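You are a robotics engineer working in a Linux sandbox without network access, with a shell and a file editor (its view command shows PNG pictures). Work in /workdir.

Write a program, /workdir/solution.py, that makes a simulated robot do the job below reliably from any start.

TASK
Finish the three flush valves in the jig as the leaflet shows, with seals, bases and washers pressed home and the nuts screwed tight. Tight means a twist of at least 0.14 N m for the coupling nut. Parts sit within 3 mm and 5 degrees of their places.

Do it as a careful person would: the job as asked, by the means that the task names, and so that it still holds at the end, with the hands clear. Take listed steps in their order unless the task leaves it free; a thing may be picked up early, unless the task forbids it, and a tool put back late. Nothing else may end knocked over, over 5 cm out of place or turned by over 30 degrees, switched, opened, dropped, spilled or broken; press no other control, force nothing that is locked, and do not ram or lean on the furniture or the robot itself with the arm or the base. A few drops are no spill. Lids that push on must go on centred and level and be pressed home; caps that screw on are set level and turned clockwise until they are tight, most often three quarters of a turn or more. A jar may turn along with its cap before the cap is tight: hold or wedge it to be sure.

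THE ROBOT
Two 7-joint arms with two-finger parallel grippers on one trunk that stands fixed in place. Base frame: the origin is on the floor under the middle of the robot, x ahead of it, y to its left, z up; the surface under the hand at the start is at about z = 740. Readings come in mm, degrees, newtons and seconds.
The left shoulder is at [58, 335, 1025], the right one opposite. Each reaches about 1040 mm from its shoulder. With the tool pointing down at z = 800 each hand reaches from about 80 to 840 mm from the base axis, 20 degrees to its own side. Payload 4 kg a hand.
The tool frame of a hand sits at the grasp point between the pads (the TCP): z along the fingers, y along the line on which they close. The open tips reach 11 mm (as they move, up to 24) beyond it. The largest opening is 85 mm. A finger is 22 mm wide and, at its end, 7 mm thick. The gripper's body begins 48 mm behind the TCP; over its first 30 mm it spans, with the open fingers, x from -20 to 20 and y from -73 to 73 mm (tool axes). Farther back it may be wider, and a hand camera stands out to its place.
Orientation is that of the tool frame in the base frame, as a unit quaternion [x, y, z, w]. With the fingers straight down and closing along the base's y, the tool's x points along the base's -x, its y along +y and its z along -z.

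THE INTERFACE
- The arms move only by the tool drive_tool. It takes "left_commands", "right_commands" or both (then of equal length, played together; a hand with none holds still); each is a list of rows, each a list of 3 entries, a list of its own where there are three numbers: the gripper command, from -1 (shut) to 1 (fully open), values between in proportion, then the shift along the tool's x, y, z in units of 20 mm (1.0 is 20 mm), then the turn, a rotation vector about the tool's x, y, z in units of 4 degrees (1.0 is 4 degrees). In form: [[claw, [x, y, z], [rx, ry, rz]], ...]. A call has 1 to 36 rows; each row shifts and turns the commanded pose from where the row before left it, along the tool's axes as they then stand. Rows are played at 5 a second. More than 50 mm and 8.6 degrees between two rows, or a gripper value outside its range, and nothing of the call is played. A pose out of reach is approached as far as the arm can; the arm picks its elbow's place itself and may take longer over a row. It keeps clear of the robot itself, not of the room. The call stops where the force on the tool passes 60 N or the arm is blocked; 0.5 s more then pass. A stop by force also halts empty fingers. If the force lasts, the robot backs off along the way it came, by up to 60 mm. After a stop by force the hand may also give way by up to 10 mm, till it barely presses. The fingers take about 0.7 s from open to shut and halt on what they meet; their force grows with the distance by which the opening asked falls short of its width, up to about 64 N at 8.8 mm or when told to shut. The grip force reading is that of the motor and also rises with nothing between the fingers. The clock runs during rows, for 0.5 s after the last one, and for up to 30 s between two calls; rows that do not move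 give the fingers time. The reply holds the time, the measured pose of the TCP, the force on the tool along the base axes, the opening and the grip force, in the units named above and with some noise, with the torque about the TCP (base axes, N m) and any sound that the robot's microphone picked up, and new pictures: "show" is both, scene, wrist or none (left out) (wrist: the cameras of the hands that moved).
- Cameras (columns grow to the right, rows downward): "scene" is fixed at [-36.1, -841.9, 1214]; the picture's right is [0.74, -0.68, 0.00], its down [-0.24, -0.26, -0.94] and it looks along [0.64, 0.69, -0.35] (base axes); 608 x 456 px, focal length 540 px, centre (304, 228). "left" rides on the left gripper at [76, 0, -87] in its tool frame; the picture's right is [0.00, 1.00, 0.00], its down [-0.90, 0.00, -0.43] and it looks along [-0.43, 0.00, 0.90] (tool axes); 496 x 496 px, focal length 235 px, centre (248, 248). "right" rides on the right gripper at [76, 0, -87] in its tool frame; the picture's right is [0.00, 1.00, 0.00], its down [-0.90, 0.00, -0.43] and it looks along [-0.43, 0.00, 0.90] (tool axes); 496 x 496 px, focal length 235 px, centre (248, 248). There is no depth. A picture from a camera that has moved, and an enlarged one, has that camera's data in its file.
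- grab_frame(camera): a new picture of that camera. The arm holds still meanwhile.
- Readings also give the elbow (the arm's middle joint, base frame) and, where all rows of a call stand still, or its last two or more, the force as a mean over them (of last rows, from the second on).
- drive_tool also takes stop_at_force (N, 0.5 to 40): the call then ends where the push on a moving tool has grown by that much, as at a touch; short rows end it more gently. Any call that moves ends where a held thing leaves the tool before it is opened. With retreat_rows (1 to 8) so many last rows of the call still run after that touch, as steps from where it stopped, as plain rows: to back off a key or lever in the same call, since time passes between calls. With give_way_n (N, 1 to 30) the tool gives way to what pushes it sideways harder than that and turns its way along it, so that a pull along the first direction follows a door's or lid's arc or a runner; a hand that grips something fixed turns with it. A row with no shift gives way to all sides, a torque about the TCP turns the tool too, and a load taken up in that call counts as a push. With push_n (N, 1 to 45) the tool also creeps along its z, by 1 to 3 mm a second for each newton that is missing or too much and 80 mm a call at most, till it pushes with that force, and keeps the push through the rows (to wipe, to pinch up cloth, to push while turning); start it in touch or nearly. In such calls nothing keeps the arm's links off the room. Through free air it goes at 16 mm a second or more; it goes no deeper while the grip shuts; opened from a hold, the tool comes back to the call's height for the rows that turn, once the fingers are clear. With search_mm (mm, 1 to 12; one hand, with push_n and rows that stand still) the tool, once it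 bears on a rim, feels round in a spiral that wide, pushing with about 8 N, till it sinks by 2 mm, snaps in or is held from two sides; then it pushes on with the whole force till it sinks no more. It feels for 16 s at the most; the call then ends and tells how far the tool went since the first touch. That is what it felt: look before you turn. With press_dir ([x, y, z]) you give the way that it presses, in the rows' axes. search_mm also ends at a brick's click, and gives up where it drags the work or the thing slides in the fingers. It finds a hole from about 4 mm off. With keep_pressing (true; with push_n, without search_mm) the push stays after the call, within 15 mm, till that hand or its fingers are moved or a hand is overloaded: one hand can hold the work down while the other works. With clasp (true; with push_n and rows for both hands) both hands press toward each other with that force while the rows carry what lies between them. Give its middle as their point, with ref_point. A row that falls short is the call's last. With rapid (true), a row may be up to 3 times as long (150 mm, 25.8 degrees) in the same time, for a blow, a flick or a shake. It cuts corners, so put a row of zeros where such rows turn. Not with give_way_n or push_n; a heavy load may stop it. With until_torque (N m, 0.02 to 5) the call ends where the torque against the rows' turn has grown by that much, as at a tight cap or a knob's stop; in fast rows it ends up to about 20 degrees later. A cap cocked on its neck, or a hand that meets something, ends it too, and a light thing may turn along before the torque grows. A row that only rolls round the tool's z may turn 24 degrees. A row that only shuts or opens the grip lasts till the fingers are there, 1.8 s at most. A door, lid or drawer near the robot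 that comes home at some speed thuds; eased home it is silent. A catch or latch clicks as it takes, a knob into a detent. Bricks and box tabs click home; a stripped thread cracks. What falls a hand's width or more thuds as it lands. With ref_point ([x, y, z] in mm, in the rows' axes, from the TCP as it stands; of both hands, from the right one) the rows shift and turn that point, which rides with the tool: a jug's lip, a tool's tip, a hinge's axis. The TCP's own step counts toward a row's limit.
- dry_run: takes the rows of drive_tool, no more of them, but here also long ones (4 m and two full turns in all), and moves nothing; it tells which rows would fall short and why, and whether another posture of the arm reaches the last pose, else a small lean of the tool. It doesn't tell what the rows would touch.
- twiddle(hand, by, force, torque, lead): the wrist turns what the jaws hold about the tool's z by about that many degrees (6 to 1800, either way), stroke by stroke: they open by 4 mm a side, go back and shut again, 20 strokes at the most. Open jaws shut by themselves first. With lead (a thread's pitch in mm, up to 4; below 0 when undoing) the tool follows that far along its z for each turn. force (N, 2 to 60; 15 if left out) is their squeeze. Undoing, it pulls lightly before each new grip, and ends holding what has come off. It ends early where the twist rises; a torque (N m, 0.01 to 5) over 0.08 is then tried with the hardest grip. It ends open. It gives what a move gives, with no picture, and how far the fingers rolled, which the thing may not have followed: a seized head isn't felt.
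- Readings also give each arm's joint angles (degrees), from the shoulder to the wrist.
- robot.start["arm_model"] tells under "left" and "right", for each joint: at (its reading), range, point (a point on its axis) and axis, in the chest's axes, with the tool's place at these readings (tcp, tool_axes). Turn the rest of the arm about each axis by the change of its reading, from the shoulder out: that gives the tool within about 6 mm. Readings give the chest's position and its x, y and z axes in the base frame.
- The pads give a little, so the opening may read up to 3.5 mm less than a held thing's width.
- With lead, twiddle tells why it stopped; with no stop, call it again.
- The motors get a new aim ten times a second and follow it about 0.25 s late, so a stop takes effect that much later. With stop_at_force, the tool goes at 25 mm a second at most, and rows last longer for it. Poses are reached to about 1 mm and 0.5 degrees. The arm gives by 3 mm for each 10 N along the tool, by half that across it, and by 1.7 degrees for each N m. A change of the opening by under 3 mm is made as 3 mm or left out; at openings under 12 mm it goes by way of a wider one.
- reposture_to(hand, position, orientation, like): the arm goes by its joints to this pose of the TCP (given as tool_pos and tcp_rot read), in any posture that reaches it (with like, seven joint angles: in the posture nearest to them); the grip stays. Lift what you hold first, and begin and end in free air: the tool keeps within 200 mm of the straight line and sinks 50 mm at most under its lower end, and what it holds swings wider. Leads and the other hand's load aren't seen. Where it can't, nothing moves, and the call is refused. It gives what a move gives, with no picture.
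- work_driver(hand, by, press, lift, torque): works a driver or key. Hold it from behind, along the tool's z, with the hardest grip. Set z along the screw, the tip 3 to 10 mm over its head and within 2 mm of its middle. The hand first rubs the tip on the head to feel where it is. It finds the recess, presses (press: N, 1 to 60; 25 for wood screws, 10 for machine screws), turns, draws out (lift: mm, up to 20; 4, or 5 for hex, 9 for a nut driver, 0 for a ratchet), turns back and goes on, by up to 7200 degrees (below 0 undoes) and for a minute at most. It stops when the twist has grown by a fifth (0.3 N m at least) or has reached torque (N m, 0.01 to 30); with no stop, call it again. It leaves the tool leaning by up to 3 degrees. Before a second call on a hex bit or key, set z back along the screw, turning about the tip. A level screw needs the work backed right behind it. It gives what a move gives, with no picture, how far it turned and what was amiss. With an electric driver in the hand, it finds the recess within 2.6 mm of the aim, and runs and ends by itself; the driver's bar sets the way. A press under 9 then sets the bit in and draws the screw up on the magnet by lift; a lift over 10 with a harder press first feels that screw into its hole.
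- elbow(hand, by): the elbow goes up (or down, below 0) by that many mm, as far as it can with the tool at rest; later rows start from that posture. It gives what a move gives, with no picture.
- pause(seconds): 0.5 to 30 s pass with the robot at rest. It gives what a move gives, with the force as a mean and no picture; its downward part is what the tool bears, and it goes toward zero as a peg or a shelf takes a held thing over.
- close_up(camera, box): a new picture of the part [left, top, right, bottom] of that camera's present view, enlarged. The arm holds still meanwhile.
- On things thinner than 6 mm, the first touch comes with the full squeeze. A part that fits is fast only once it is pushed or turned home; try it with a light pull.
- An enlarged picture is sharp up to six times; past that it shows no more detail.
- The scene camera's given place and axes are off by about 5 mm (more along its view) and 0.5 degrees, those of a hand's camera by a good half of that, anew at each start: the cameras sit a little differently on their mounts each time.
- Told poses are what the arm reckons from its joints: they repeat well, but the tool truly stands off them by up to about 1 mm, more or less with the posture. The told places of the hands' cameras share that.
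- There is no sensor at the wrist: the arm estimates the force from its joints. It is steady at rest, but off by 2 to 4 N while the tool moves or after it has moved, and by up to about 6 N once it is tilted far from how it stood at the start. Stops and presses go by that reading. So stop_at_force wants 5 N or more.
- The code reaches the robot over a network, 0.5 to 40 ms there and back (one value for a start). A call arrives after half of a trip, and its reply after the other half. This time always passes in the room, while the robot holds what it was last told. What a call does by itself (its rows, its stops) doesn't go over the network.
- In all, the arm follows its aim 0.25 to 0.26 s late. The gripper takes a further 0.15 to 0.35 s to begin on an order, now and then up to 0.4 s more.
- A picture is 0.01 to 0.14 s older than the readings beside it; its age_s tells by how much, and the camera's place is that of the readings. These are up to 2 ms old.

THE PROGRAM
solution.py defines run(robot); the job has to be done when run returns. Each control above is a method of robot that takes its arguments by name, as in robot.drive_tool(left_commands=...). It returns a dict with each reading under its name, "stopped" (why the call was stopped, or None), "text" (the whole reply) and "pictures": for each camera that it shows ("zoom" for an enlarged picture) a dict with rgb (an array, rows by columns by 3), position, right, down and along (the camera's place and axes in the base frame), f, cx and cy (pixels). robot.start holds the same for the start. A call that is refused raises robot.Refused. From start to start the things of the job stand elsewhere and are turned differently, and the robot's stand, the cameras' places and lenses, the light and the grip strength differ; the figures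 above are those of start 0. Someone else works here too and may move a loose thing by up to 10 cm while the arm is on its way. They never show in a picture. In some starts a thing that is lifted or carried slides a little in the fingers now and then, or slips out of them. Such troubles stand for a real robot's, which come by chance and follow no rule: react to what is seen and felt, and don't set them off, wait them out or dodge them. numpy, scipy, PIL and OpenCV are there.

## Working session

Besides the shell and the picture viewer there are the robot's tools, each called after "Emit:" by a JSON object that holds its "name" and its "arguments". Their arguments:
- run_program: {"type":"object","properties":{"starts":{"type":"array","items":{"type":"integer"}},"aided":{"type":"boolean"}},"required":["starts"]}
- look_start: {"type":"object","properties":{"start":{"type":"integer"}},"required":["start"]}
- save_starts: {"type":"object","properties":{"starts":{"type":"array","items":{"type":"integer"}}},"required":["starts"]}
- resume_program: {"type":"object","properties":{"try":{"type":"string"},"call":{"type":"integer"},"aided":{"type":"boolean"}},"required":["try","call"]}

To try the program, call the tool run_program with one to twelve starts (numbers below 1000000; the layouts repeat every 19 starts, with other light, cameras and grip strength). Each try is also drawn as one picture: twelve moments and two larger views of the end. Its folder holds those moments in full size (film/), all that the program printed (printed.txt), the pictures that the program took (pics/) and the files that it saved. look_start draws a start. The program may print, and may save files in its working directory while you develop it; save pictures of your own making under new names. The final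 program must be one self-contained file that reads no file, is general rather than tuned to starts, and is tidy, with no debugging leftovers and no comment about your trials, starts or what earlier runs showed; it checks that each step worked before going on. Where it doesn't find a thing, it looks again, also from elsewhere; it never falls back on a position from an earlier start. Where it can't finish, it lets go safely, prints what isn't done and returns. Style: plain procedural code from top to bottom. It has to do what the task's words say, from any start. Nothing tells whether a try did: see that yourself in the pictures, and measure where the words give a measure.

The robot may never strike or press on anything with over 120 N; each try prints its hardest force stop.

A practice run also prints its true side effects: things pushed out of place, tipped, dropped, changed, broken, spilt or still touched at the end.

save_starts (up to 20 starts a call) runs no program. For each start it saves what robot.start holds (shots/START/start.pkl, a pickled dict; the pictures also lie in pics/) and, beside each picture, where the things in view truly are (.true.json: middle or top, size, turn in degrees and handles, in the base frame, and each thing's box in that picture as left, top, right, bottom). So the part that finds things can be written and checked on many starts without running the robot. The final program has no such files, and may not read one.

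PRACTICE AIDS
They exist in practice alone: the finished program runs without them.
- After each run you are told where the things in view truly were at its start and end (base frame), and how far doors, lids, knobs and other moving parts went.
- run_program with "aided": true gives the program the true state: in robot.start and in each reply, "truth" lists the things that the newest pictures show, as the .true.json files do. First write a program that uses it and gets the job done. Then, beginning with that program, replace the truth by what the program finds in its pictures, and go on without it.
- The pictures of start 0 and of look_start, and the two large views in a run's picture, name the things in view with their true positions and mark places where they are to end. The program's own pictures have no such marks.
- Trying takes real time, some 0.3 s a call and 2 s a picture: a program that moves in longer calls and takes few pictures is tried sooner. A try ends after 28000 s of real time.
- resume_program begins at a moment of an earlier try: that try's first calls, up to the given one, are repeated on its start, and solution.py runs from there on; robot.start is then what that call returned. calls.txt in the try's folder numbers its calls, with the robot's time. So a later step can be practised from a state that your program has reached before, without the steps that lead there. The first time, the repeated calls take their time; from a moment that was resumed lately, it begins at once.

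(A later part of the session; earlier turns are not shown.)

```bash
cd /workdir && cat src/a_head.py src/b_arm.py src/c_move.py
```

```text
"""Assembles three flush valves in their jig: valves, seals, bases, washers, nuts.

Lengths are in mm and angles in degrees. A pose is a pair (position, rotation matrix). A round
part is a pair (centre, axis) with a profile of (radius, height) corners. The hands work with
their cameras on top and lean away from the shoulder, which is what brings the jig within reach.
"""
from types import SimpleNamespace

import cv2
import numpy as np
from scipy.optimize import least_squares
from scipy.spatial.transform import Rotation

HANDS = ("left", "right")
UP = np.array([0.0, 0.0, 1.0])
TABLE = 740.0


def valve_profile(drop):
    """The valve with its stem slid down by drop."""
    cap = [(0, -159), (14.3, -159), (14.3, -130), (12, -130)]
    body = [(12, -59.7), (15.2, -59.7), (15.2, -57.5), (23, -56), (27.5, -53.3), (32.3, -46.5), (33.5, -38), (34.6, 46),
            (38.6, 46), (38.6, 59), (35.4, 59), (34, 57.6), (32, 0), (29.6, 0)]
    post = [(29.6, 53.6), (10, 53.6), (10, 75.7), (6, 75.7), (6, 79.6), (0, 79.6)]
    return [(r, h - drop) for r, h in cap] + body + [(r, h - drop) for r, h in post]


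# Profiles of the parts as they stand in the finished valve.
PROFILE = {
    "valve": valve_profile(0),
    "hanging valve": valve_profile(32),
    "seal": [(6.2, 0), (28.4, 0), (28.6, 0.3), (28.7, 3), (28.1, 3.6), (6, 3.7)],
    "base": [(28.1, 0), (33.8, 0), (33.8, 7.3), (38.8, 7.3), (39, 12.6), (28.7, 12.3), (28.7, 29), (38.9, 29), (38.9, 32),
             (23.3, 33.9), (23.2, 81.2), (22.1, 82.7), (19.6, 82.3), (19.3, 28), (28.1, 28)],
    "washer": [(23.7, 0.1), (31.3, 0), (31.7, 0.6), (31.7, 5.3), (31.2, 6), (24.2, 6), (23.8, 5.6)],
    "nut": [(25.3, 0), (28.9, 0), (28.9, 17.4), (28.3, 19.2), (26.6, 20), (20.3, 20), (20.3, 12.3), (25.3, 12.3)],
}

# The middle line of the loop on the valve's stem, as (radius, height).
LOOP = [(17, -133.7), (46.5, -133.7), (46.5, -156), (17, -156)]

# Each part's colour, rings (radius, height) that have this colour, and rings round it that have not.
LOOKS = {
    "valve": ("white", [(27, -45), (29, -15), (29, 15), (33, 52), (10, -145)],
              [(48, -35), (48, 20), (30, -80), (30, -110), (25, 85)]),
    "seal": ("orange", [(14, 2), (24, 2)], [(35, 2)]),
    "base": ("white", [(21, 81), (19, 64), (19, 48), (33, 31), (34, 10)], [(47, 2), (47, 30), (33, 83)]),
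    "washer": ("black", [(27, 4), (28.5, 5)], [(16, 3), (38, 3)]),
    "nut": ("white", [(24.5, 19), (26, 10)], [(35, 1), (35, 19), (9, 10)]),
}

# The parts in the leaflet's order. Heights count from the zero of the part's profile.
#   laid: its height over the table, and tip: its angle to the vertical, as it is laid out
#   home: its height over the valve's middle when assembled; bulk: cylinders (radius, from, to) that hold it
#   at: the height where it is gripped; pads: the same point in the tool frame
#   open, shut: the openings asked for before and in the grip; size: its width in the grip
#   frame: the radius of a picture that shows it; sure: the least share of its outline that must be found
PART = {
    "valve": SimpleNamespace(laid=35.5, tip=86.5, home=0, at=27, pads=(0, 0, 0), open=85, shut=55, size=68.5, frame=85,
                             sure=0.45, bulk=[(35, -60, 46), (39, 46, 59), (10, 59, 80), (15, -159, -60)]),
    "seal": SimpleNamespace(laid=19, tip=0, home=75.7, at=1.5, pads=(-2, 0, 12.5), open=75, shut=48, size=58, frame=45,
                            sure=0.55, bulk=[(29, 0, 4)]),
    "base": SimpleNamespace(laid=0, tip=0, home=51.5, at=62, pads=(0, 0, 6), open=70, shut=0, size=46.4, frame=55,
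                            sure=0.5, bulk=[(39, 0, 35), (23, 35, 83)]),
    "washer": SimpleNamespace(laid=16, tip=0, home=86.5, at=3, pads=(-5.5, 0, 13.7), open=78, shut=56.5, size=59, frame=45,
                              sure=0.55, bulk=[(32, 0, 6)]),
    "nut": SimpleNamespace(laid=0, tip=0, home=123.5, at=13, pads=(-1, 0, 11.5), open=78, shut=0, size=58, frame=42,
                           sure=0.5, bulk=[(29, 0, 20)]),
}

# A valve in its cup: the heights over the table of its middle and of the seat that it can tip on.
VALVE_HEIGHT, SEAT_HEIGHT = 169.5, 115.0
NUT_PITCH, NUT_TRAVEL = 2.0, 6.0

# The jig: x points from its open front to its back wall, the origin lies under the middle cup.
CUP_PITCH, CUP_RADIUS, CUP_TOP, CUP_FOOT, CUP_HOLE = 105.0, 43.2, 153.5, 103.0, 16.7

# Edges of one half of the open gripper as its own camera sees them, in the tool frame.
GRIPPER_EDGES = [
    (9.69, -48.79, 9.50, 9.52, -43.46, 9.31), (8.10, -42.45, 10.89, -7.94, -42.48, 10.97),
    (-11.10, -42.65, 8.11, -10.90, -42.53, -24.08), (7.34, -55.35, -3.72, 7.15, -55.56, -22.79),
    (16.65, -29.98, -48.05, 16.57, -20.43, -59.21), (17.33, -38.23, -56.39, 17.56, -28.11, -68.24),
    (10.26, -14.57, -48.26, 10.13, -7.93, -48.19), (10.15, -6.81, -48.48, 10.16, -0.83, -50.09),
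    (7.06, -66.14, -32.99, 7.23, -60.46, -31.07), (-11.75, -61.73, -41.26, -12.32, -59.87, -58.18),
]
CAMERA_PLACE = np.array([76.2, 0.0, -86.6])
CAMERA_AXES = np.array([[0, 1, 0], [-0.9026, 0, -0.4305], [-0.4305, 0, 0.9026]]).T

# The robot's own columns as (x, y, top, radius): one under each shoulder and one under its head.
COLUMNS = [(60, 330, 1070, 50), (60, -330, 1070, 50), (-90, 0, 1700, 110)]
job = SimpleNamespace()


class Trouble(Exception):
    """A step did not work out."""


# ---------------------------------------------------------------- geometry

def unit(v):
    v = np.asarray(v, float)
    return v / (np.linalg.norm(v, axis=-1, keepdims=True) + 1e-12)


def turn(axis, degrees):
    return Rotation.from_rotvec(unit(axis) * np.radians(degrees)).as_matrix()


def rotvec(rot):
    return np.degrees(Rotation.from_matrix(rot).as_rotvec())


def swing(a, b):
    """The shortest rotation that takes direction a to direction b."""
    return turn(np.cross(a, b), angle(a, b))


def angle(a, b):
    return np.degrees(np.arccos(np.clip(unit(a) @ unit(b), -1, 1)))


def bearing(v):
    return np.degrees(np.arctan2(v[1], v[0]))


def wrap(degrees):
    return (degrees + 180) % 360 - 180


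def level(degrees):
    return np.array([np.cos(np.radians(degrees)), np.sin(np.radians(degrees)), 0.0])


def axes_about(axis):
    """A rotation matrix whose z is the given axis."""
    z = unit(axis)
    x = unit(np.cross([0, 1, 0] if abs(z[1]) < 0.9 else [1, 0, 0], z))
    return np.column_stack([x, np.cross(z, x), z])


def aim(heading, lean):
    """Tool axes with the fingers leaning from the vertical toward a heading, the camera on top."""
    return turn(UP, heading) @ turn([0, 1, 0], -lean) @ np.diag([1.0, -1.0, -1.0])


# ---------------------------------------------------------------- the arms and their room

def spin_z(t):
    c, s, o = np.cos(t), np.sin(t), np.zeros_like(t)
    return np.stack([c, -s, o, s, c, o, o, o, o + 1], -1).reshape(np.shape(t) + (3, 3))


def spin_y(t):
    c, s, o = np.cos(t), np.sin(t), np.zeros_like(t)
    return np.stack([c, o, s, o, o + 1, o, -s, o, c], -1).reshape(np.shape(t) + (3, 3))


def other(hand):
    return HANDS[hand == "left"]


def read_arm(hand):
    """Reduces the arm's model to a shoulder, an elbow and a wrist."""
    model = job.robot.start["arm_model"][hand]
    shoulder, elbow, wrist = (np.array(model["point"][i]) for i in (1, 3, 5))
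    tool = np.array(model["tool_axes"]).T
    along = [UP, elbow - shoulder, wrist - elbow, tool[:, 2]]
    signs = np.ones(7)
    signs[::2] = [np.sign(np.dot(model["axis"][2 * i], along[i])) for i in range(4)]
    rot = np.eye(3)
    for i, q in enumerate(np.radians(model["at"]) * signs):
        rot = rot @ (spin_y(q) if i % 2 else spin_z(q))
    return SimpleNamespace(
        shoulder=shoulder + job.robot.start["chest position"], upper=np.linalg.norm(along[1]),
        fore=np.linalg.norm(along[2]), hand=np.linalg.norm(model["tcp"] - wrist), signs=signs,
        twist=spin_z(np.radians(bearing((rot.T @ tool)[:, 0]))), range=np.array(model["range"]))


def joint_margin(arm, q):
    """Degrees left before a joint's end or a stretched elbow or wrist."""
    ends = np.minimum(q - arm.range[:, 0], arm.range[:, 1] - q).min(-1)
    return np.minimum(ends, np.minimum(q[..., 5] + 5, q[..., 3] - 12))


def posture(hand, pos, rot):
    """The best elbow-up posture for a pose, as (margin, joint angles, elbow)."""
    arm = job.arm[hand]
    span = pos - rot[:, 2] * arm.hand - arm.shoulder
    length = np.linalg.norm(span)
    bend = (length ** 2 - arm.upper ** 2 - arm.fore ** 2) / (2 * arm.upper * arm.fore)
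    if abs(bend) >= 1:
        return -10 - abs(length - arm.upper - arm.fore) / 5, None, arm.shoulder + span * 0.55
    ahead = (length ** 2 + arm.upper ** 2 - arm.fore ** 2) / (2 * length)
    side = unit(np.cross(UP, span)) * np.sign(arm.shoulder[1])
    above = unit(UP - span * span[2] / length ** 2)
    swivel = np.arange(-20.0, 61, 10)
    out = np.cos(np.radians(swivel))[:, None] * above + np.sin(np.radians(swivel))[:, None] * side
    elbow = ahead * span / length + np.sqrt(arm.upper ** 2 - ahead ** 2) * out
    q = np.zeros((len(swivel), 7))
    q[:, 0], q[:, 1] = np.arctan2(elbow[:, 1], elbow[:, 0]), np.arccos(elbow[:, 2] / arm.upper)
    frame = spin_z(q[:, 0]) @ spin_y(q[:, 1])
    fore = np.einsum("nij,ni->nj", frame, span - elbow)
    q[:, 2], q[:, 3] = np.arctan2(fore[:, 1], fore[:, 0]), np.arccos(bend)
    rest = (frame @ spin_z(q[:, 2]) @ spin_y(q[:, 3])).transpose(0, 2, 1) @ rot @ arm.twist.T
    q[:, 4], q[:, 5] = np.arctan2(rest[:, 1, 2], rest[:, 0, 2]), np.arccos(np.clip(rest[:, 2, 2], -1, 1))
    q[:, 6] = np.arctan2(rest[:, 2, 1], -rest[:, 2, 0])
    q = np.degrees(q) * arm.signs
    margin = joint_margin(arm, q)
    best = np.argmax(np.minimum(margin, 35) - 0.15 * abs(swivel - 15))
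    return margin[best], q[best], arm.shoulder + elbow[best]


def forward(hand, q):
    """Tool positions, tool axes and elbows for rows of joint angles."""
    arm = job.arm[hand]
    t = (np.radians(q) * arm.signs).T
    upper = spin_z(t[0]) @ spin_y(t[1])
    fore = upper @ spin_z(t[2]) @ spin_y(t[3])
    tool = fore @ spin_z(t[4]) @ spin_y(t[5]) @ spin_z(t[6]) @ arm.twist
    elbow = arm.shoulder + arm.upper * upper[..., 2]
    return elbow + arm.fore * fore[..., 2] + arm.hand * tool[..., 2], tool, elbow


def tip_reach(opening):
    """How far the finger tips stand beyond the TCP."""
    return 11 + np.sqrt(57.15 ** 2 - (opening / 2 - 4.9) ** 2) - 43.0


def hand_balls(opening):
    """Balls (x, y, z, radius) that fill the hand, in the tool frame."""
    pad, tip = opening / 2, tip_reach(opening)
    half = [(x, pad + 3.5, tip - z, 3.5) for x in (-7.5, 7.5) for z in (3.5, 18, 33)]
    half += [(x, pad + 9, tip - z, 5) for x in (-3, 3) for z in (13, 28)]
    knuckle = np.array([60.0, -66 - 0.3 * opening])
    for t in (0, 0.33, 0.67, 1):
        y, z = (1 - t) * np.array([pad + 21, tip - 48]) + t * knuckle
        half += [(x, y, z, 9) for x in (-8, 8)]
    half += [(x, y, z, 8) for x in (-10, 10) for y, z in ((pad + 5, tip - 43), (pad / 2 + 9, -55), (7, -57))]
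    half += [(0, 20, -85, 28), (58, 28, -153, 20)]
    middle = [(78, 0, -102, 21), (52, 0, -114, 12), (58, 0, -153, 20), (-42, 0, -93, 16), (-42, 0, -115, 16)]
    middle += [(0, 0, -z, 40) for z in range(120, 260, 35)] + [(0, 0, -290, 50), (0, 0, -320, 52)]
    half = np.array(half)
    return np.vstack([half, half * [1, -1, 1, 1], middle])


def rod(a, b, radius):
    a, b = np.asarray(a, float), np.asarray(b, float)
    return (a + b) / 2, axes_about(b - a), np.array([radius, np.linalg.norm(b - a) / 2])


def box(origin, rot, low, high):
    low, high = np.asarray(low, float), np.asarray(high, float)
    return origin + rot @ (low + high) / 2, rot, (high - low) / 2


def part_solids(kind, centre, axis):
    return [rod(centre + low * axis, centre + high * axis, radius) for radius, low, high in PART[kind].bulk]


def part_balls(kind, centre, axis):
    """Small balls all over a part. A carried valve's stem slides out, and its loop stands off."""
    bulk = PART[kind].bulk + [(45, -191, -135)] * (kind == "valve")
    rings = [arc([0, 0, h], radius - 3, count=10)[0] for radius, low, high in bulk
             for h in np.linspace(low + 3, high - 3, 1 + int((high - low) / 18))]
    points = centre + np.vstack(rings) @ axes_about(axis).T
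    return np.column_stack([points, np.full(len(points), 3.0)])


def distance(solid, points):
    middle, rot, half = solid
    d = abs((points - middle) @ rot)
    if len(half) == 2:
        d = np.column_stack([np.hypot(d[:, 0], d[:, 1]), d[:, 2]])
    d -= half
    return np.linalg.norm(np.maximum(d, 0), axis=1) + np.minimum(d.max(1), 0)


def arm_solids(hand):
    pos, rot = pose(hand)
    elbow, wrist = np.array(job.now[hand + "_elbow"]), pos - rot[:, 2] * job.arm[hand].hand
    return [rod(job.arm[hand].shoulder, elbow, 55), rod(elbow, wrist, 55), rod(wrist, pos - rot[:, 2] * 100, 50),
            box(pos, rot, (-58, -50, -135), (25, 50, -75)), box(pos, rot, (-20, -75, -95), (20, 75, -25)),
            box(pos, rot, (25, -50, -175), (100, 50, -80)), box(pos, rot, (-12, -55, -25), (12, 55, 22))]


def clearance(hand, pos, rot, elbow, balls, skip=()):
    """For rows of tool poses and elbows, how far hand, load and arm stay from all known things."""
    arm = job.arm[hand]
    wrist = pos - rot[:, :, 2] * arm.hand
    links = [wrist + t * (elbow - wrist) for t in (0.2, 0.4, 0.6, 0.8, 1)] + [(2 * elbow + arm.shoulder) / 3]
    points = np.concatenate([pos[:, None] + balls[:, :3] @ rot.transpose(0, 2, 1), np.stack(links, 1)], 1)
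    radii = np.r_[balls[:, 3], [55] * len(links)]
    gaps = np.full(points.shape[:2], 1000.0) if "table" in skip else points[..., 2] - TABLE
    trunk = [rod((x, y, 0), (x, y, top), radius) for x, y, top, radius in COLUMNS]
    for name, solids in {**job.solids, "arm": arm_solids(other(hand)), "trunk": trunk}.items():
        for solid in () if name in skip else solids:
            gaps = np.minimum(gaps, distance(solid, points.reshape(-1, 3)).reshape(gaps.shape))
    return (gaps - radii).min(1)


def rate(hand, poses, balls, skip=(), gap=12):
    """How good each pose is, by the joints' margin and the clearance. Poses that cannot be taken get below -50."""
    margins, _, elbows = zip(*[posture(hand, *p) for p in poses])
    pos, rot, margins = np.array([p for p, _ in poses]), np.array([r for _, r in poses]), np.array(margins)
    gaps = clearance(hand, pos, rot, np.array(elbows), balls, skip)
    return np.minimum(margins - 20, 0) + 2 * np.minimum(gaps - gap, 0) - 100 * ((margins < 4) | (gaps < 1))


def rate_all(hand, groups, balls, skip=(), gap=12):
    """The rating of the worst pose in each group."""
    return rate(hand, [p for group in groups for p in group], balls, skip, gap).reshape(len(groups), -1).min(1)

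# ---------------------------------------------------------------- moving

def pose(hand):
    return (np.array(job.now[hand + "_tool_pos"], float),
            Rotation.from_quat(job.now[hand + "_tcp_rot"]).as_matrix())


def attitude(hand):
    """The hand's heading and lean."""
    rot = pose(hand)[1]
    return bearing(np.cross(UP, rot[:, 1])), np.degrees(np.arctan2(rot[2, 0], -rot[2, 2]))


def force(hand):
    return np.array(job.now[hand + "_ft_force"], float)


def width(hand):
    return job.now[hand + "_width"]


def drive(hand, poses, **options):
    """Plays the poses as rows. Returns why the arm stopped early, or None."""
    pos, rot = job.aim[hand]
    claw = float(np.clip(job.opening[hand] / 42.5 - 1, -1, 1))
    rows = []
    for to_pos, to_rot in poses:
        rows.append([claw, (rot.T @ (to_pos - pos) / 20).tolist(), (rotvec(rot.T @ to_rot) / 4).tolist()])
        pos, rot = to_pos, to_rot
    for first in range(0, len(rows), 36):
        job.now = job.robot.drive_tool(**{hand + "_commands": rows[first:first + 36]}, **options)
        why = job.now["stopped"] or ("out of reach" if "out of reach" in job.now["text"] else None)
        if why:
            break
    off = np.linalg.norm(pose(hand)[0] - pos) > 1.5 or np.linalg.norm(rotvec(pose(hand)[1].T @ rot)) > 0.6
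    job.aim[hand] = pose(hand) if why or off or "push_n" in options else (pos, rot)
    return why


def between(start, end, step, sweep):
    """Poses along a straight line, at most step mm and sweep degrees apart, without the start."""
    spin = rotvec(start[1].T @ end[1])
    count = int(max(1, np.ceil(np.linalg.norm(end[0] - start[0]) / step), np.ceil(np.linalg.norm(spin) / sweep)))
    return [(start[0] + (end[0] - start[0]) * t, start[1] @ turn(spin, np.linalg.norm(spin) * t))
            for t in np.arange(1, count + 1) / count]


def slide(hand, pos=None, rot=None, step=25, **options):
    start = job.aim[hand]
    end = (start[0] if pos is None else np.asarray(pos, float), start[1] if rot is None else rot)
    return drive(hand, between(start, end, step, min(7.5, step / 2)), **options)


def shift(hand, by, step=25, **options):
    return slide(hand, job.aim[hand][0] + by, step=step, **options)


def grip(hand, opening):
    job.opening[hand] = opening
    drive(hand, [job.aim[hand]])
    return width(hand)


def glide(hand, pos=None, rot=None, step=25):
    """A short straight move that has to get there."""
    if slide(hand, pos, rot, step):
        raise Trouble(f"the {hand} hand was stopped short")


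def settle(hand, pos, rot):
    """Goes the last bit to a pose and takes out what the arm falls short by."""
    glide(hand, pos, rot, 6)
    miss = pos - pose(hand)[0]
    if np.linalg.norm(miss) > 0.5:
        shift(hand, miss)


def revolve(hand, centre, axis, degrees, feed=0.0, step=7.5, **options):
    """Turns the hand about an axis and shifts it along the axis by feed."""
    pos, rot = job.aim[hand]
    count = max(1, int(np.ceil(abs(degrees) / step)))
    spins = [(turn(axis, degrees * t), feed * t) for t in np.arange(1, count + 1) / count]
    return drive(hand, [(centre + spin @ (pos - centre) + axis * along, spin @ rot) for spin, along in spins], **options)


def heard(sound):
    return any(row.startswith("heard:") and sound in row for row in job.now["text"].splitlines())


def rest(seconds=0.5):
    job.now = job.robot.pause(seconds=seconds)


def within_reach(hand, pos, rot, near=310, far=700):
    """The position, moved level toward or away from the shoulder till the wrist is within reach."""
    arm = job.arm[hand]
    span = pos - rot[:, 2] * arm.hand - arm.shoulder
    wanted = np.clip(np.linalg.norm(span), near, far)
    out = np.sqrt(max(wanted ** 2 - span[2] ** 2, 0))
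    return pos + unit(span * [1, 1, 0]) * (out - np.hypot(span[0], span[1]))


def outline_balls(hand):
    balls, held = hand_balls(width(hand)), job.held[hand]
    return np.vstack([balls, part_balls(held.kind, held.centre, held.axis)]) if held else balls


def joints(hand):
    return np.array(job.now[hand + "_joint angles"], float)


def joint_line(hand, a, b, step):
    """Stops (position, rotation, joint angles) from a to b with the joints turning evenly, and the elbows."""
    t = np.linspace(0, 1, 2 + int(np.max(abs(b[2] - a[2]) * [1, 1, 0.8, 1, 0.6, 0.6, 0.25]) / step))[:, None]
    q = a[2] + t * (b[2] - a[2])
    pos, rot, elbow = forward(hand, q)
    return pos + (1 - t) * (a[0] - pos[0]) + t * (b[0] - pos[-1]), rot, q, elbow


def plan_route(hand, start, end, balls):
    """Stops that lead from start to end through free air: straight, over the top, or round about."""
    def stop(pos, rot):
        pos = within_reach(hand, pos, rot)
        margin, q, _ = posture(hand, pos, rot)
        return (pos, rot, q) if margin > 5 else None

    def clear(a, b):
        pos, rot, _, elbow = joint_line(hand, a, b, 2.0)
        needed = np.full(len(pos), 25.0)
        for (at, _, _), gap in zip((start, end), end_gaps):
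            needed = np.minimum(needed, gap - 3 + 0.15 * np.linalg.norm(pos - at, axis=1))
        return (clearance(hand, pos, rot, elbow, balls) >= needed).all()

    def length(stops):
        return sum(abs(b[2] - a[2]).max() + 15 for a, b in zip(stops, stops[1:]))

    pos, rot, _, elbow = joint_line(hand, start, end, 1000)
    end_gaps = clearance(hand, pos, rot, elbow, balls)
    ways = [(0, 0), (0, 90), (0, 180), (0, 300), (80, 40), (160, 80), (240, 160)]
    outs, ins = ([[e]] + [[e, stop(e[0] - back * e[1][:, 2] + up * UP, e[1])] for back, up in ways[1:]] for e in (start, end))
    outs, ins = ([way for way in side if len(way) == 1 or way[1] and clear(*way)] for side in (outs, ins))
    for a, b in sorted(((a, b) for a in outs for b in ins), key=lambda pair: length(pair[0] + pair[1][::-1])):
        if clear(a[-1], b[-1]):
            return a + b[::-1]
    chance = np.random.default_rng(0)
    for count in range(250):
        pos, rot, _ = forward(hand, start[2] + chance.uniform(0, 1) * (end[2] - start[2]))
        rot = turn(UP, chance.normal(0, 25)) @ rot @ turn([0, 1, 0], chance.normal(0, 20))
        via = stop(pos + chance.normal([-30, 0, 80], 70 + count / 3), rot)
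        if via and clear(via, via):
            first, last = (next((way for way in side[:4] + side[:3:-1][:4] if clear(way[-1], via)), None) for side in (outs, ins))
            if first and last:
                return first + [via] + last[::-1]
            outs += [first + [via]] if first else []
            ins += [last + [via]] if last else []
    raise Trouble(f"there is no clear way for the {hand} hand")


def hop(hand, start, end):
    """Goes from one stop to the next by the joints, or along the same way in rows where the arm refuses that."""
    try:
        job.now = job.robot.reposture_to(hand=hand, position=end[0].tolist(), like=end[2].tolist(),
                                         orientation=Rotation.from_matrix(end[1]).as_quat().tolist())
        job.aim[hand], stopped = pose(hand), job.now["stopped"]
    except job.robot.Refused:
        way = list(zip(*joint_line(hand, start, end, 10)[:2]))
        stopped = drive(hand, [row for a, b in zip([job.aim[hand]] + way[1:], way[1:]) for row in between(a, b, 20, 5)])
    if stopped:
        raise Trouble(f"the {hand} hand was stopped on its way")


def travel(hand, pos, rot, opening=None):
    """Takes the hand through free air to a pose, by its joints so that the elbow stays up."""
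    pos = np.asarray(pos, float)
    margin, q, _ = posture(hand, pos, rot)
    if margin < 0:
        raise Trouble(f"a pose is out of the {hand} arm's reach")
    if opening is not None and opening < width(hand) - 3:
        grip(hand, opening)
    route = plan_route(hand, (*pose(hand), joints(hand)), (pos, rot, q), outline_balls(hand))
    for a, b in zip(route, route[1:]):
        stops = list(zip(*joint_line(hand, a, b, 55)[:3]))
        for start, end in zip(stops, stops[1:]):
            hop(hand, start, end)
    if opening is not None and opening > width(hand) + 3:
        grip(hand, opening)
```

```bash
cd /workdir && cat src/d_see.py src/e_find.py
```

```text
# ---------------------------------------------------------------- pictures and outlines

def view_of(hand, picture):
    """A picture with its camera's place, corrected for how the camera sits on its mount."""
    axes = np.column_stack([picture[k] for k in ("right", "down", "along")])
    place, tilt = job.mount[hand]
    rgb = np.asarray(picture["rgb"], np.float32)
    return SimpleNamespace(hand=hand, eye=picture["position"] + axes @ place, axes=axes @ tilt, f=picture["f"],
                           centre=np.array([picture["cx"], picture["cy"]]), rgb=rgb,
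                           tone=cv2.GaussianBlur(16 * np.sqrt(rgb), (0, 0), 0.8), tool=pose(hand), opening=width(hand))


def project(view, points):
    d = (np.asarray(points, float) - view.eye) @ view.axes
    return view.centre + view.f * d[..., :2] / np.maximum(d[..., 2:], 1e-3)


def sample(image, pixels):
    """Image values at pixel positions of any shape."""
    flat = (pixels.reshape(-1, 2) - 0.5).astype(np.float32)
    padded = np.resize(flat, (-(-len(flat) // 1024), 1024, 2))
    values = cv2.remap(image, padded[..., 0], padded[..., 1], cv2.INTER_LINEAR, borderMode=cv2.BORDER_REPLICATE)
    return values.reshape((-1,) + image.shape[2:])[:len(flat)].reshape(pixels.shape[:-1] + image.shape[2:])


def in_picture(view, pixels):
    return ((pixels > 3) & (pixels < np.array(view.rgb.shape[1::-1]) - 3)).all(-1)


def snap(hand):
    return view_of(hand, job.robot.grab_frame(camera=hand)["pictures"][hand])


def zoom(hand, point, radius):
    """An enlarged picture of a ball in the room."""
    pos, rot = pose(hand)
    full = job.robot.start["pictures"][hand]
    d = (rot.T @ (point - pos) - CAMERA_PLACE) @ CAMERA_AXES - job.mount[hand][0]
    size = full["rgb"].shape[0]
    half = np.clip(full["f"] * radius / max(d[2], 1) * np.linalg.norm(d) / max(d[2], 1), size / 12, size / 2)
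    u, v = np.clip([full["cx"], full["cy"]] + full["f"] * d[:2] / max(d[2], 1), half, size - half)
    reply = job.robot.close_up(camera=hand, box=[int(u - half), int(v - half), int(u + half), int(v + half)])
    return view_of(hand, reply["pictures"]["zoom"])


def line(a, b, count=12):
    """Points and tangents along a straight edge."""
    a, b = np.asarray(a, float), np.asarray(b, float)
    return a + np.linspace(0.05, 0.95, count)[:, None] * (b - a), np.tile(unit(b - a), (count, 1))


def arc(centre, radius, start=0, end=360, count=36):
    t = np.radians(np.linspace(start, end, count, endpoint=False))
    ring = np.column_stack([np.cos(t), np.sin(t), 0 * t])
    return centre + radius * ring, np.cross(UP, ring)


def joined(edges):
    return np.vstack([e[0] for e in edges]), np.vstack([e[1] for e in edges])


def hidden_by(kind, centre, axis, points, eye, shrink=0.5):
    """Which of the points a round part hides from the eye."""
    profile = np.array(PROFILE[kind], float)
    low = profile[:, 1].min() - 4
    body = np.zeros((int(4 * (np.ptp(profile[:, 1]) + 8)), int(4 * (profile[:, 0].max() + 4))), np.uint8)
    cv2.fillPoly(body, [np.round(4 * (profile - [0, low])).astype(np.int32)], 1)
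    kernel = np.ones((1 + int(8 * abs(shrink)),) * 2, np.uint8)
    body = cv2.erode(body, kernel) if shrink > 0 else cv2.dilate(body, kernel)
    frame = axes_about(axis)
    points, eye = (points - centre) @ frame, (eye - centre) @ frame
    rays = points[:, None] + unit(eye - points)[:, None] * np.arange(2.0, 200)[:, None]
    rows = np.clip(4 * (rays[..., 2] - low) + 0.5, 0, body.shape[0] - 1).astype(int)
    columns = np.clip(4 * np.hypot(rays[..., 0], rays[..., 1]) + 0.5, 0, body.shape[1] - 1).astype(int)
    return body[rows, columns].any(1)


def hidden_by_hand(view, points):
    pos, rot = view.tool
    balls = hand_balls(view.opening)
    balls = balls[balls[:, 2] > -90]
    centres, rays = pos + balls[:, :3] @ rot.T - view.eye, points - view.eye
    depth = np.linalg.norm(rays, axis=1)
    along = unit(rays) @ centres.T
    off = np.sqrt(np.maximum((centres ** 2).sum(1) - along ** 2, 0))
    return ((off < balls[:, 3] + 3) & (along < depth[:, None]) & (along > 0)).any(1)


def contour(kind, centre, axis, eye, step=2.0, creases=True):
    """Points and tangents of the edges that a round part shows to the eye."""
    profile, frame = np.array(PROFILE[kind], float), axes_about(axis)
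    sides = np.roll(profile, -1, 0) - profile
    normals = unit(sides[:, ::-1] * [1, -1])
    x, y, height = (eye - centre) @ frame
    out, toward = np.hypot(x, y) + 1e-6, np.arctan2(y, x)
    edges = []
    for i, (r, h) in enumerate(profile):
        if r > 0:
            points, tangents = arc([0, 0, h], r, count=max(12, int(6.3 * r / step)))
            lit = [n[0] * (points[:, :2] @ [x, y] / r - r) + n[1] * (height - h) > 0 for n in (normals[i - 1], normals[i])]
            seen = (lit[0] != lit[1]) | (lit[0] & lit[1] & (creases and normals[i - 1] @ normals[i] < 0.3))
            edges.append((points[seen], tangents[seen]))
        if abs(normals[i, 0]) > 0.05 and 2 * r + sides[i, 0] > 0:
            grazing = (r - normals[i, 1] * (height - h) / normals[i, 0]) / out
            for t in toward + np.array([1, -1]) * np.arccos(grazing) if abs(grazing) < 1 else ():
                a, b = ([q * np.cos(t), q * np.sin(t), z] for q, z in (profile[i], profile[i] + sides[i]))
                edges.append(line(a, b, max(1, int(np.linalg.norm(sides[i]) / step))))
    points, tangents = joined(edges)
    points, tangents = centre + points @ frame.T, tangents @ frame.T
    seen = ~hidden_by(kind, centre, axis, points, eye)
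    return points[seen], tangents[seen]


def edge_profiles(view, points, tangents, offsets):
    """How strong an edge lies at each offset (pixels) across each model edge."""
    at = project(view, points)
    along = unit(project(view, points + 0.1 * tangents) - at)
    across = along[:, ::-1] * [1, -1]
    steps = np.r_[offsets[0] - 0.5, offsets, offsets[-1] + 0.5]
    grid = at[:, None] + across[:, None] * steps[:, None]
    tones = sum(sample(view.tone, grid + k * along[:, None]) for k in (-1.5, 0, 1.5)) / 3
    return at, across, np.linalg.norm(tones[:, 2:] - tones[:, :-2], axis=2) * in_picture(view, at)[:, None]


def match_edges(view, points, tangents, reach):
    """For each model point the nearby edge in the picture: its place, normal and weight."""
    offsets = np.arange(-reach - 0.5, reach + 0.51, 0.5)
    at, across, strength = edge_profiles(view, points, tangents, offsets)
    peaks = (strength[:, 1:-1] >= strength[:, :-2]) & (strength[:, 1:-1] >= strength[:, 2:])
    merit = np.sqrt(strength[:, 1:-1]) * np.exp(-0.5 * (offsets[1:-1] / reach) ** 2) * peaks
    k, rows = merit.argmax(1) + 1, np.arange(len(points))
    a, b, c = (strength[rows, k + j] for j in (-1, 0, 1))
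    found = offsets[k] + 0.5 * np.clip(0.5 * (a - c) / np.minimum(a - 2 * b + c, -1e-6), -1, 1)
    return at + across * found[:, None], across, np.clip((b - 2) / 10, 0, 1) * (merit.max(1) > 0)


def edge_merits(view, points, tangents, shifts):
    """For each of the given shifts of a model, how well it lays the model on the picture's edges."""
    jumps = project(view, points + shifts[:, None]) - project(view, points)
    reach = np.ceil(np.linalg.norm(jumps, axis=2).max()) + 2
    _, across, strength = edge_profiles(view, points, tangents, np.arange(-reach, reach + 0.1, 0.5))
    strength = cv2.GaussianBlur(np.sqrt(np.clip(strength - 1.5, 0, 25)).astype(np.float32), (0, 1), 2.5)
    return strength[np.arange(len(points)), np.round(2 * ((jumps * across).sum(2) + reach)).astype(int)].mean(1)


def fit_edges(views, models, moved, spread, reaches, start=None):
    """Fits parameters x so that moved(x, points) lies on the edges in all views.

    spread is how far each parameter is expected to be from zero. Returns x and the share of
    the model that found its edge."""
    x = np.zeros(len(spread)) if start is None else np.array(start, float)
    for reach in reaches:
        matches = [match_edges(v, moved(x, p), moved(x, p + t) - moved(x, p), reach) for v, (p, t) in zip(views, models)]
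        weights = np.concatenate([m[2] for m in matches])

        def misses(y):
            return np.concatenate([((project(v, moved(y, p)) - at) * across).sum(1)
                                   for v, (p, _), (at, across, _) in zip(views, models, matches)])

        for _ in range(3):
            trust = weights / np.sqrt(1 + (misses(x) / max(reach / 4, 0.6)) ** 2)
            x = least_squares(lambda y: np.r_[misses(y) * trust, 2 * y / spread], x, method="lm", max_nfev=30).x
    return x, float(np.mean((abs(misses(x)) < 1.5) & (weights > 0.15)))


def grid(*extents):
    """All points of a grid, given as (half size, step) for each axis."""
    ticks = [np.arange(-int(half / step), int(half / step) + 1) * step for half, step in extents]
    return np.stack(np.meshgrid(*ticks, indexing="ij"), -1).reshape(-1, len(extents)).astype(float)


def fit_part(view, kind, centre, axis, slack=(4, 4, 2), lean=2.0, covers=(), heights=(-1000, 1000),
             frame=np.eye(3), tip=0, squash=0.0, tries=5):
    """Refines the place of a round part: (centre, axis, share of its outline that was found).

    slack is how far off it may be along the axes of frame, tip how far it may be tipped about the
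    frame's y and lean how far otherwise. squash is by what share it is narrower along that y, covers
    are parts that may hide it, heights is the stretch of it that counts, and tries the number of
    first guesses that are followed up."""
    def visible(centre, axis):
        points, tangents = contour(kind, centre, axis, view.eye)
        points -= squash * np.outer((points - centre) @ frame[:, 1], frame[:, 1])
        height = (points - centre) @ axis
        keep = in_picture(view, project(view, points)) & (height >= heights[0]) & (height <= heights[1])
        keep &= ~hidden_by_hand(view, points)
        for cover in covers:
            keep &= ~hidden_by(*cover, points, view.eye, -1.0)
        return points[keep], tangents[keep]

    def refine(centre, axis):
        def moved(x, points):
            spin = Rotation.from_rotvec(np.radians(axes_about(axis)[:, :2] @ x[3:])).as_matrix()
            return middle + (points - middle) @ spin.T + frame @ x[:3]

        for reaches in ((7, 5), (4, 3, 2.5)):
            model = visible(centre, axis)
            if len(model[0]) < 20:
                return centre, axis, 0.0
            middle = centre + axis * np.mean((model[0] - centre) @ axis)
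            x, share = fit_edges([view], [model], moved, np.r_[np.clip(slack / 2, 0.02, 4), lean, lean], reaches)
            centre, axis = moved(x, centre), unit(moved(x, centre + axis) - moved(x, centre))
        return centre, axis, share

    centre, axis, slack = np.array(centre, float), unit(axis), np.array(slack, float)
    points, _ = visible(centre, axis)
    if len(points) < 20:
        return centre, axis, 0.0
    height = np.mean((points - centre) @ axis)
    pivot, tips = centre + height * axis, grid((tip, 2.0))[:, 0]
    shifts = grid(*[(s, np.clip(s / 7, 0.6, 1.2)) for s in slack]) @ frame.T
    axes = [turn(frame[:, 1], degrees) @ axis for degrees in tips]
    merits = np.array([edge_merits(view, *visible(pivot - height * one, one), shifts) for one in axes])
    merits -= merits.max() * (0.002 * np.linalg.norm(shifts, axis=1) + 0.003 * abs(tips)[:, None])
    fits = []
    for _ in range(tries):
        i, j = np.unravel_index(merits.argmax(), merits.shape)
        fits.append(refine(pivot + shifts[j] - height * axes[i], axes[i]))
        merits[np.hypot(np.linalg.norm(shifts - shifts[j], axis=1), 0.3 * (tips - tips[i])[:, None]) < 3] = -1
        if fits[-1][2] > 0.88 or merits.max() < 0:
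            break
    return max(fits, key=lambda fit: fit[2] - 0.005 * angle(fit[1], axis))


def calibrate(hand, picture):
    """Finds how the camera sits on its mount from the outline of the open gripper."""
    job.mount[hand] = np.zeros(3), np.eye(3)
    view = view_of(hand, picture)
    view.eye, view.axes = np.zeros(3), np.eye(3)
    points, tangents = joined([line(np.multiply(e[:3], side), np.multiply(e[3:], side), 10)
                               for e in GRIPPER_EDGES for side in ([1, 1, 1], [1, -1, 1])])
    model = (points - CAMERA_PLACE) @ CAMERA_AXES, tangents @ CAMERA_AXES

    def moved(x, p):
        return (p - x[:3]) @ Rotation.from_rotvec(np.radians(x[3:])).as_matrix()

    shifts = grid((5.6, 0.7), (5.6, 0.7), (11, 1.0))
    start = -shifts[edge_merits(view, *model, shifts).argmax()]
    x, share = fit_edges([view], [model], moved, np.array([10, 10, 20, 1.2, 1.2, 1.2]), (6, 4, 3, 2), np.r_[start, 0, 0, 0])
    if share > 0.6:
        job.mount[hand] = x[:3], Rotation.from_rotvec(np.radians(x[3:])).as_matrix()
    return share > 0.6



# ---------------------------------------------------------------- finding things

def table_colour(view):
    """The blue and the brightness that the table has for this camera."""
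    rgb = cv2.blur(view.rgb, (5, 5))[:280].reshape(-1, 3)
    blue = np.log((rgb[:, 2] + 8) / (rgb[:, 0] + 8))
    table = blue > np.percentile(blue, 90) - 0.2
    return np.median(blue[table]), np.median(rgb[table].mean(1))


def colour_map(view, colour):
    """How surely each pixel has the colour, from 0 to 1."""
    red, green, blue = np.log(cv2.GaussianBlur(view.rgb, (0, 0), 0.7) + 8).transpose(2, 0, 1)
    table_blue, table_light = job.table_colour[view.hand]
    blueness, light = (blue - red - table_blue) / 0.43 + 1, view.rgb.mean(2) / table_light
    ramps = {"table": [4 * blueness - 1.8, 5 * light - 1.5], "orange": [6 * (red - green) - 1.8],
             "white": [2.2 - 3.5 * abs(blueness), 2.5 * light - 2], "black": [4 - 5 * light, 2.5 - 2.5 * blueness]}
    return np.clip(ramps[colour], 0, 1).prod(0).astype(np.float32)


def corners(solid):
    middle, rot, half = solid
    if len(half) == 3:
        return middle + ((grid((1, 1), (1, 1), (1, 1)) * half) @ rot.T)
    return middle + np.vstack([arc([0, 0, z], half[0], count=16)[0] for z in (-half[1], half[1])]) @ rot.T


def open_map(view, names):
    """Where neither the hand nor any of the named things blocks the view: 1 there and 0 elsewhere."""
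    free = np.zeros(view.rgb.shape[:2], np.float32)
    free[2:-2, 2:-2] = 1
    if "walls" in names:
        pixels = np.dstack(np.meshgrid(*[np.arange(n) + 0.5 for n in free.shape[::-1]]))
        rays = np.dstack([(pixels - view.centre) / view.f, free * 0 + 1]) @ view.axes.T
        ground = view.eye[:2] + rays[..., :2] * (TABLE - view.eye[2]) / np.minimum(rays[..., 2:], -1e-3)
        free *= ((ground > job.table[0] - 25) & (ground < job.table[1])).all(2)
    pos, rot = view.tool
    for ball in hand_balls(view.opening):
        middle = pos + rot @ ball[:3]
        ring = arc(np.zeros(3), ball[3] + 3, count=12)[0] @ axes_about(middle - view.eye).T
        if ball[2] > -90:
            cv2.fillConvexPoly(free, np.clip(project(view, middle + ring), -9000, 9000).astype(np.int32), 0)
    for solid in [solid for name in names if name != "walls" for solid in job.solids.get(name, ())]:
        points = corners(solid)
        points = points[(points - view.eye) @ view.axes[:, 2] > 20]
        if len(points) > 2:
            cv2.fillConvexPoly(free, cv2.convexHull(project(view, points).astype(np.int32)), 0)
    return free


def search(views, sign, places, rots, blocked, count, apart):
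    """The best places for a thing that has a colour at some points and another at others.

    Returns up to count of (score, place, rotation), no two of them nearer than apart."""
    colour, inside, outside = sign
    maps = [np.dstack([free * colour_map(view, colour), free]) for view in views for free in [open_map(view, blocked)]]

    def share(points, unseen):
        sums = sum(sample(image, np.clip(project(view, points), -9, 9000)) for view, image in zip(views, maps))
        return ((sums[..., 0] + 0.05 * unseen) / (sums[..., 1] + 0.05)).mean(1)

    found = []
    for rot in rots:
        rough = share(places[:, None] + inside[::len(inside) // 7] @ rot.T, 0.3)
        likely = places[np.argsort(-rough)[:max(400, len(places) // 8)]]
        scores = share(likely[:, None] + inside @ rot.T, 0.3) - 0.8 * share(likely[:, None] + outside @ rot.T, 0.4)
        found += [(scores[i], likely[i], rot) for i in np.argsort(-scores)[:200]]
    chosen = []
    for one in sorted(found, key=lambda one: -one[0]):
        if len(chosen) < count and all(np.linalg.norm(one[1] - place) > apart for _, place, _ in chosen):
            chosen.append(one)
    return chosen


def table_places(step, height):
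    low, high = job.table
    return grid(*[((high[i] - low[i]) / 2, step) for i in (0, 1)], (0, 1)) + np.r_[(low + high) / 2, TABLE + height]


def find_table(views):
    """The table's extent, and the walls that stand along its far and left edges."""
    places = grid((600, 10), (1000, 10), (0, 1)) + [750, 0, TABLE]
    seen = np.max([sample(open_map(v, ()) * colour_map(v, "table"), np.clip(project(v, places), -9, 9000)) for v in views], 0)
    blue = places[seen > 0.6]
    if len(blue) < 3000:
        raise Trouble("the table is not in sight")
    spans = [[value for value, count in zip(*np.unique(blue[:, i], return_counts=True)) if count > 22] for i in (0, 1)]
    job.table = np.array([min(span) for span in spans]) - 5, np.array([max(span) for span in spans]) + 5
    far, left = job.table[1]
    job.solids["walls"] = [box(np.zeros(3), np.eye(3), (far, -2000, 0), (3000, 2000, 3000)),
                           box(np.zeros(3), np.eye(3), (-1000, left, 0), (3000, 2000, 3000))]


def fit_flat(views, edges, place, rot, reaches, slack=0):
    """Refines the place and the turn of something that stands on the table, given its edges."""
    def moved(x, points):
        return place + np.r_[x[:2], 0] + points @ (turn(UP, x[2]) @ rot).T

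    pairs = []
    for view in views:
        seen = sample(open_map(view, ()), np.clip(project(view, moved(np.zeros(3), edges[0])), -9, 9000)) > 0.9
        pairs += [(view, (edges[0][seen], edges[1][seen]))] * int(seen.sum() > 10)
    if not pairs:
        return place, rot, 0.0
    view, (points, tangents) = max(pairs, key=lambda pair: len(pair[1][0]))
    shifts, yaws = grid((slack, 1), (slack, 1), (0, 1)), grid((slack / 4, 0.75))[:, 0]
    merits = np.array([edge_merits(view, moved([0, 0, yaw], points), tangents @ rot.T, shifts) for yaw in yaws])
    i, j = np.unravel_index(merits.argmax(), merits.shape)
    x, share = fit_edges(*zip(*pairs), moved, np.array([15, 15, 5.0]), reaches, np.r_[shifts[j, :2], yaws[i]])
    return place + np.r_[x[:2], 0], turn(UP, x[2]) @ rot, share


def fit_jig(views, place, rot, sure):
    """The cups' places as these views show them, and the jig's axes."""
    middles = [np.array([0, k * CUP_PITCH, 0]) for k in (-1, 0, 1)]
    edges = [arc(m + CUP_TOP * UP, CUP_RADIUS, -130, 135, 40) for m in middles]
    edges += [arc(m + (CUP_FOOT + 1) * UP, CUP_HOLE, -120, 130, 24) for m in middles]
    edges += [line((44, y, CUP_TOP + 1), (54.2, y, CUP_TOP + 1), 5) for y in (-133.4, 133.4)]
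    edges += [line((54.2, -133, CUP_TOP + 1), (54.2, 133, CUP_TOP + 1), 24), line((-60, -130, 8), (-60, 130, 8), 24)]
    place, rot, share = fit_flat(views, joined(edges), place, rot, (3, 2, 1.5), 14)
    note("jigfit", place, bearing(rot[:, 0]), share)
    if share < sure:
        raise Trouble("the jig cannot be made out")
    return [place + rot @ m for m in middles], rot


def find_jig(views):
    inside = np.vstack([arc([0, k * CUP_PITCH, z], r, -115, 130, 8)[0] for k in (-1, 0, 1) for r, z in ((40, CUP_TOP), (34, 125))])
    outside = np.vstack([line((x, -130, z), (x, 130, z), 16)[0] for x, z in ((50, CUP_TOP), (-55, 10), (-60, CUP_TOP), (70, CUP_TOP))])
    (_, place, rot), = search(views, ("black", inside, outside), table_places(8, 0),
                              [turn(UP, yaw) for yaw in (0, -6, 6, -12, 12)], ("walls",), 1, 0)
    cups, rot = fit_jig(views, place, rot, 0.35)
    job.front = bearing(-rot[:, 0])
    job.stacks = [SimpleNamespace(name=f"{side} valve", cup={hand: cup for hand in HANDS}, parts=[],
                                  centre=cup + VALVE_HEIGHT * UP, axis=UP) for side, cup in zip(("right", "middle", "left"), cups)]
    job.solids["jig"] = [box(cups[1], rot, (-61, -158, 0), (75, 158, 11)), box(cups[1], rot, (43, -135, 0), (56, 135, CUP_TOP))]
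    job.solids["cups"] = [rod(cup + CUP_FOOT * UP, cup + CUP_TOP * UP, CUP_RADIUS) for cup in cups]


def find_leaflet(views):
    """The leaflet stands on a foot and leans back by 30 degrees."""
    sheet = turn([0, 1, 0], 30)
    inside = np.vstack([line((0, -200, z), (0, 200, z), 12)[0] for z in (10, 50, 140, 270)]) @ sheet.T
    outside = np.vstack([line((0, -210, -15), (0, 210, -15), 24)[0]] + [line((0, y, 0), (0, y, 150), 8)[0] for y in (-225, 225)])
    (score, place, rot), = search(views, ("white", inside, outside @ sheet.T), table_places(12, 5),
                                  [turn(UP, yaw) for yaw in range(-30, 31, 5)], ("walls", "jig", "cups"), 1, 0)
    points, tangents = joined([line((0, -210, 0), (0, 210, 0), 40)] + [line((0, y, 0), (0, y, 297), 24) for y in (-210, 210)])
    place, rot, share = fit_flat(views, (points @ sheet.T, tangents @ sheet.T), place, rot, (8, 6, 4, 2))
    if score < 0.25 or share < 0.3:
        raise Trouble("the leaflet is not in sight")
    job.solids["leaflet"] = [box(place, rot @ sheet, (-2, -213, 0), (30, 213, 302)), box(place, rot, (0, -213, -5), (185, 213, 10))]


def candidates(views, kind, places, count, blocked, tip=0):
    """Where parts of a kind seem to lie, tipped over by so much: (score, centre, axis), best first."""
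    colour, *sides = LOOKS[kind]
    rot = turn([0, 1, 0], tip)
    inside, outside = (np.vstack([arc([0, 0, h], r, 7 * h, 7 * h + 360, 11)[0] for r, h in rings]) @ rot.T for rings in sides)
    if tip % 180:
        outside = np.array([(h * rot[0, 2] + x, side * r, h * rot[2, 2]) for r, h in sides[1] for side in (-1, 1) for x in (-6, 6)])
    turns = [turn(UP, yaw) for yaw in range(0, 360 if tip % 180 else 1, 9)]
    found = search(views, (colour, inside, outside), places, turns, blocked, count, 50)
    return [(score, place, spin @ rot[:, 2]) for score, place, spin in found]


def fit_loop(view, centre, axis, toward, span):
    """The direction in which a valve's loop stands off its stem, looked for within span of toward."""
    def outline(degrees):
        out = unit(turn(axis, degrees) @ (toward - axis * (toward @ axis)))
        bars = [line(*[centre + r * out + h * axis for r, h in ends], 14) for ends in zip(LOOP, LOOP[1:])]
        return out, joined(bars)[0]

    light, free = cv2.GaussianBlur(view.rgb.mean(2), (0, 0), 1.0), open_map(view, ())
    rings = arc(np.zeros(3), 1, count=8)[0][:4] @ view.axes.T
    guesses = []
    for degrees in grid((span, 1.0))[:, 0]:
        out, points = outline(degrees)
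        on, *beside = (sample(light, project(view, points[:, None] + side * 4.0 * rings)) for side in (0, 1, -1))
        ridge = np.clip(np.minimum(on - beside[0], on - beside[1]).max(1) / (on[:, 0] + 10), 0, 0.25)
        guesses.append((4 * np.mean(ridge * sample(free, project(view, points))), out))
    best = max(merit for merit, _ in guesses)
    return unit(sum(out for merit, out in guesses if merit >= 0.9 * best)), best


# ---------------------------------------------------------------- keeping track of the parts

def note_solids():
    """Enters the loose parts and the valves in the jig as things to keep clear of."""
    job.solids = {name: solids for name, solids in job.solids.items() if name in ("walls", "jig", "cups", "leaflet", "bars")}
    for number, part in enumerate(job.loose):
        part.name = f"{part.kind} {number}"
        job.solids[part.name] = part_solids(part.kind, part.centre, part.axis)
    for stack in job.stacks:
        job.solids[stack.name] = [solid for kind in stack.parts for solid in part_solids(*placed(stack, kind))]


def placed(stack, kind):
    return kind, stack.centre + PART[kind].home * stack.axis, stack.axis


def missing(kind):
    """How many parts of a kind are neither in the jig nor in a hand."""
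    return 3 - sum(kind in stack.parts for stack in job.stacks) - sum(bool(held) and held.kind == kind for held in job.held.values())


def in_sight(view, part, blocked):
    points = part_balls(part.kind, part.centre, part.axis)[:, :3]
    return sample(open_map(view, blocked), np.clip(project(view, points), -9, 9000)).mean()


def take_stock(views, near=None):
    """Brings the list of loose parts up to date with these views, all over the table or round one place."""
    fixed = ["walls", "jig", "cups", "leaflet"] + [stack.name for stack in job.stacks]
    for kind in ("valve", "base", "nut", "seal", "washer"):
        spec, found = PART[kind], []
        known = [part for part in job.loose if part.kind == kind]
        blocked = fixed + [part.name for part in job.loose if part.kind != kind and part.kind in ("valve", "base") and kind != "valve"]
        places = table_places(8 if kind == "valve" else 4, spec.laid)
        places = places if near is None else places[np.linalg.norm(places - near, axis=1) < 260]
        for score, centre, axis in candidates(views, kind, places, 5, blocked, spec.tip) if missing(kind) else ():
            part = SimpleNamespace(kind=kind, centre=centre, axis=axis)
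            view = max(views, key=lambda v: in_sight(v, part, blocked) - np.linalg.norm(v.eye - centre) / 1500)
            if score > 0.45 and len(found) < missing(kind) and in_sight(view, part, blocked) > 0.6:
                part.centre, tilted, share = fit_part(view, kind, centre, axis, (6, 6, 0.1), 3 if spec.tip else 0.1, tries=2)
                part.axis = turn(UP, bearing(tilted) - bearing(axis)) @ axis
                if share > spec.sure + 0.12 and all(np.linalg.norm(part.centre - one.centre) > 45 for one in found):
                    found.append(part)
        for part in known:
            unseen = max(in_sight(view, part, blocked) for view in views) < 0.95
            unseen |= near is not None and np.linalg.norm(part.centre - near) > 240
            if unseen and all(np.linalg.norm(part.centre - one.centre) > 45 for one in found):
                found.append(part)
        job.loose = [part for part in job.loose if part.kind != kind] + found[:missing(kind)]
        note_solids()
    washers = np.array([part.centre for part in job.loose if part.kind == "washer"])
    if len(washers) == 3:
        job.bars = turn(UP, bearing(np.linalg.svd(washers - washers.mean(0))[2][0]))
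    job.solids["bars"] = [box(centre, job.bars, (-42, -19, -10), (42, 19, 0)) for centre in washers]


def viewpoint(hand, point, distances, headings, leans, skip=()):
    """The best pose from which the hand's camera has a free sight of a point. The first of each choice is preferred."""
    sight = CAMERA_AXES @ unit([0, -0.15, 1])
    options = [(d, h, lean) for d in distances for h in headings for lean in leans]
    poses = [(point - aim(h, lean) @ (CAMERA_PLACE + d * sight), aim(h, lean)) for d, h, lean in options]
    merits = rate(hand, poses, outline_balls(hand), gap=30)
    merits -= abs(np.array(options) - options[0]) @ [0.03, 0.08, 0.15]
    rays = np.array([point - np.linspace(45, d, 16)[:, None] * (aim(h, lean) @ sight) for d, h, lean in options])
    for name, solids in {**job.solids, "arm": arm_solids(other(hand))}.items():
        for solid in () if name in skip else solids:
            merits -= np.clip(15 - distance(solid, rays.reshape(-1, 3)).reshape(len(rays), -1).min(1), 0, 30)
    if merits.max() < -95:
        raise Trouble(f"the {hand} hand finds no place to look from")
    return poses[merits.argmax()]


def around(middle, reach, step):
    """Values about a middle one, which comes first."""
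    return sorted(middle + grid((reach, step))[:, 0], key=lambda value: abs(value - middle))


def park(hand):
    side = 1 if hand == "left" else -1
    if np.linalg.norm(pose(hand)[0] - [430, 440 * side, 1100]) > 5:
        travel(hand, np.array([430, 440 * side, 1100]), aim(0, 18))


def survey(views, round_):
    """Looks over the whole table with both hands, from other places in each round."""
    aside = np.array([30, -70, -15]) * (round_ % 3 - 3 * (round_ % 3 == 2))
    for hand, pos, rot in (("left", (430, 440, 1100), aim(0, 18)), ("right", (430, -440, 1100), aim(0, 18)),
                           ("left", (590, 130, 1140), aim(-20, 25)), ("right", (660, -200, 1140), aim(15, 25))):
        if not job.held[hand]:
            travel(hand, pos + aside, rot)
            rest()
            views.append(snap(hand))
            if pos[1] == 130:
                park(hand)
    return views
```

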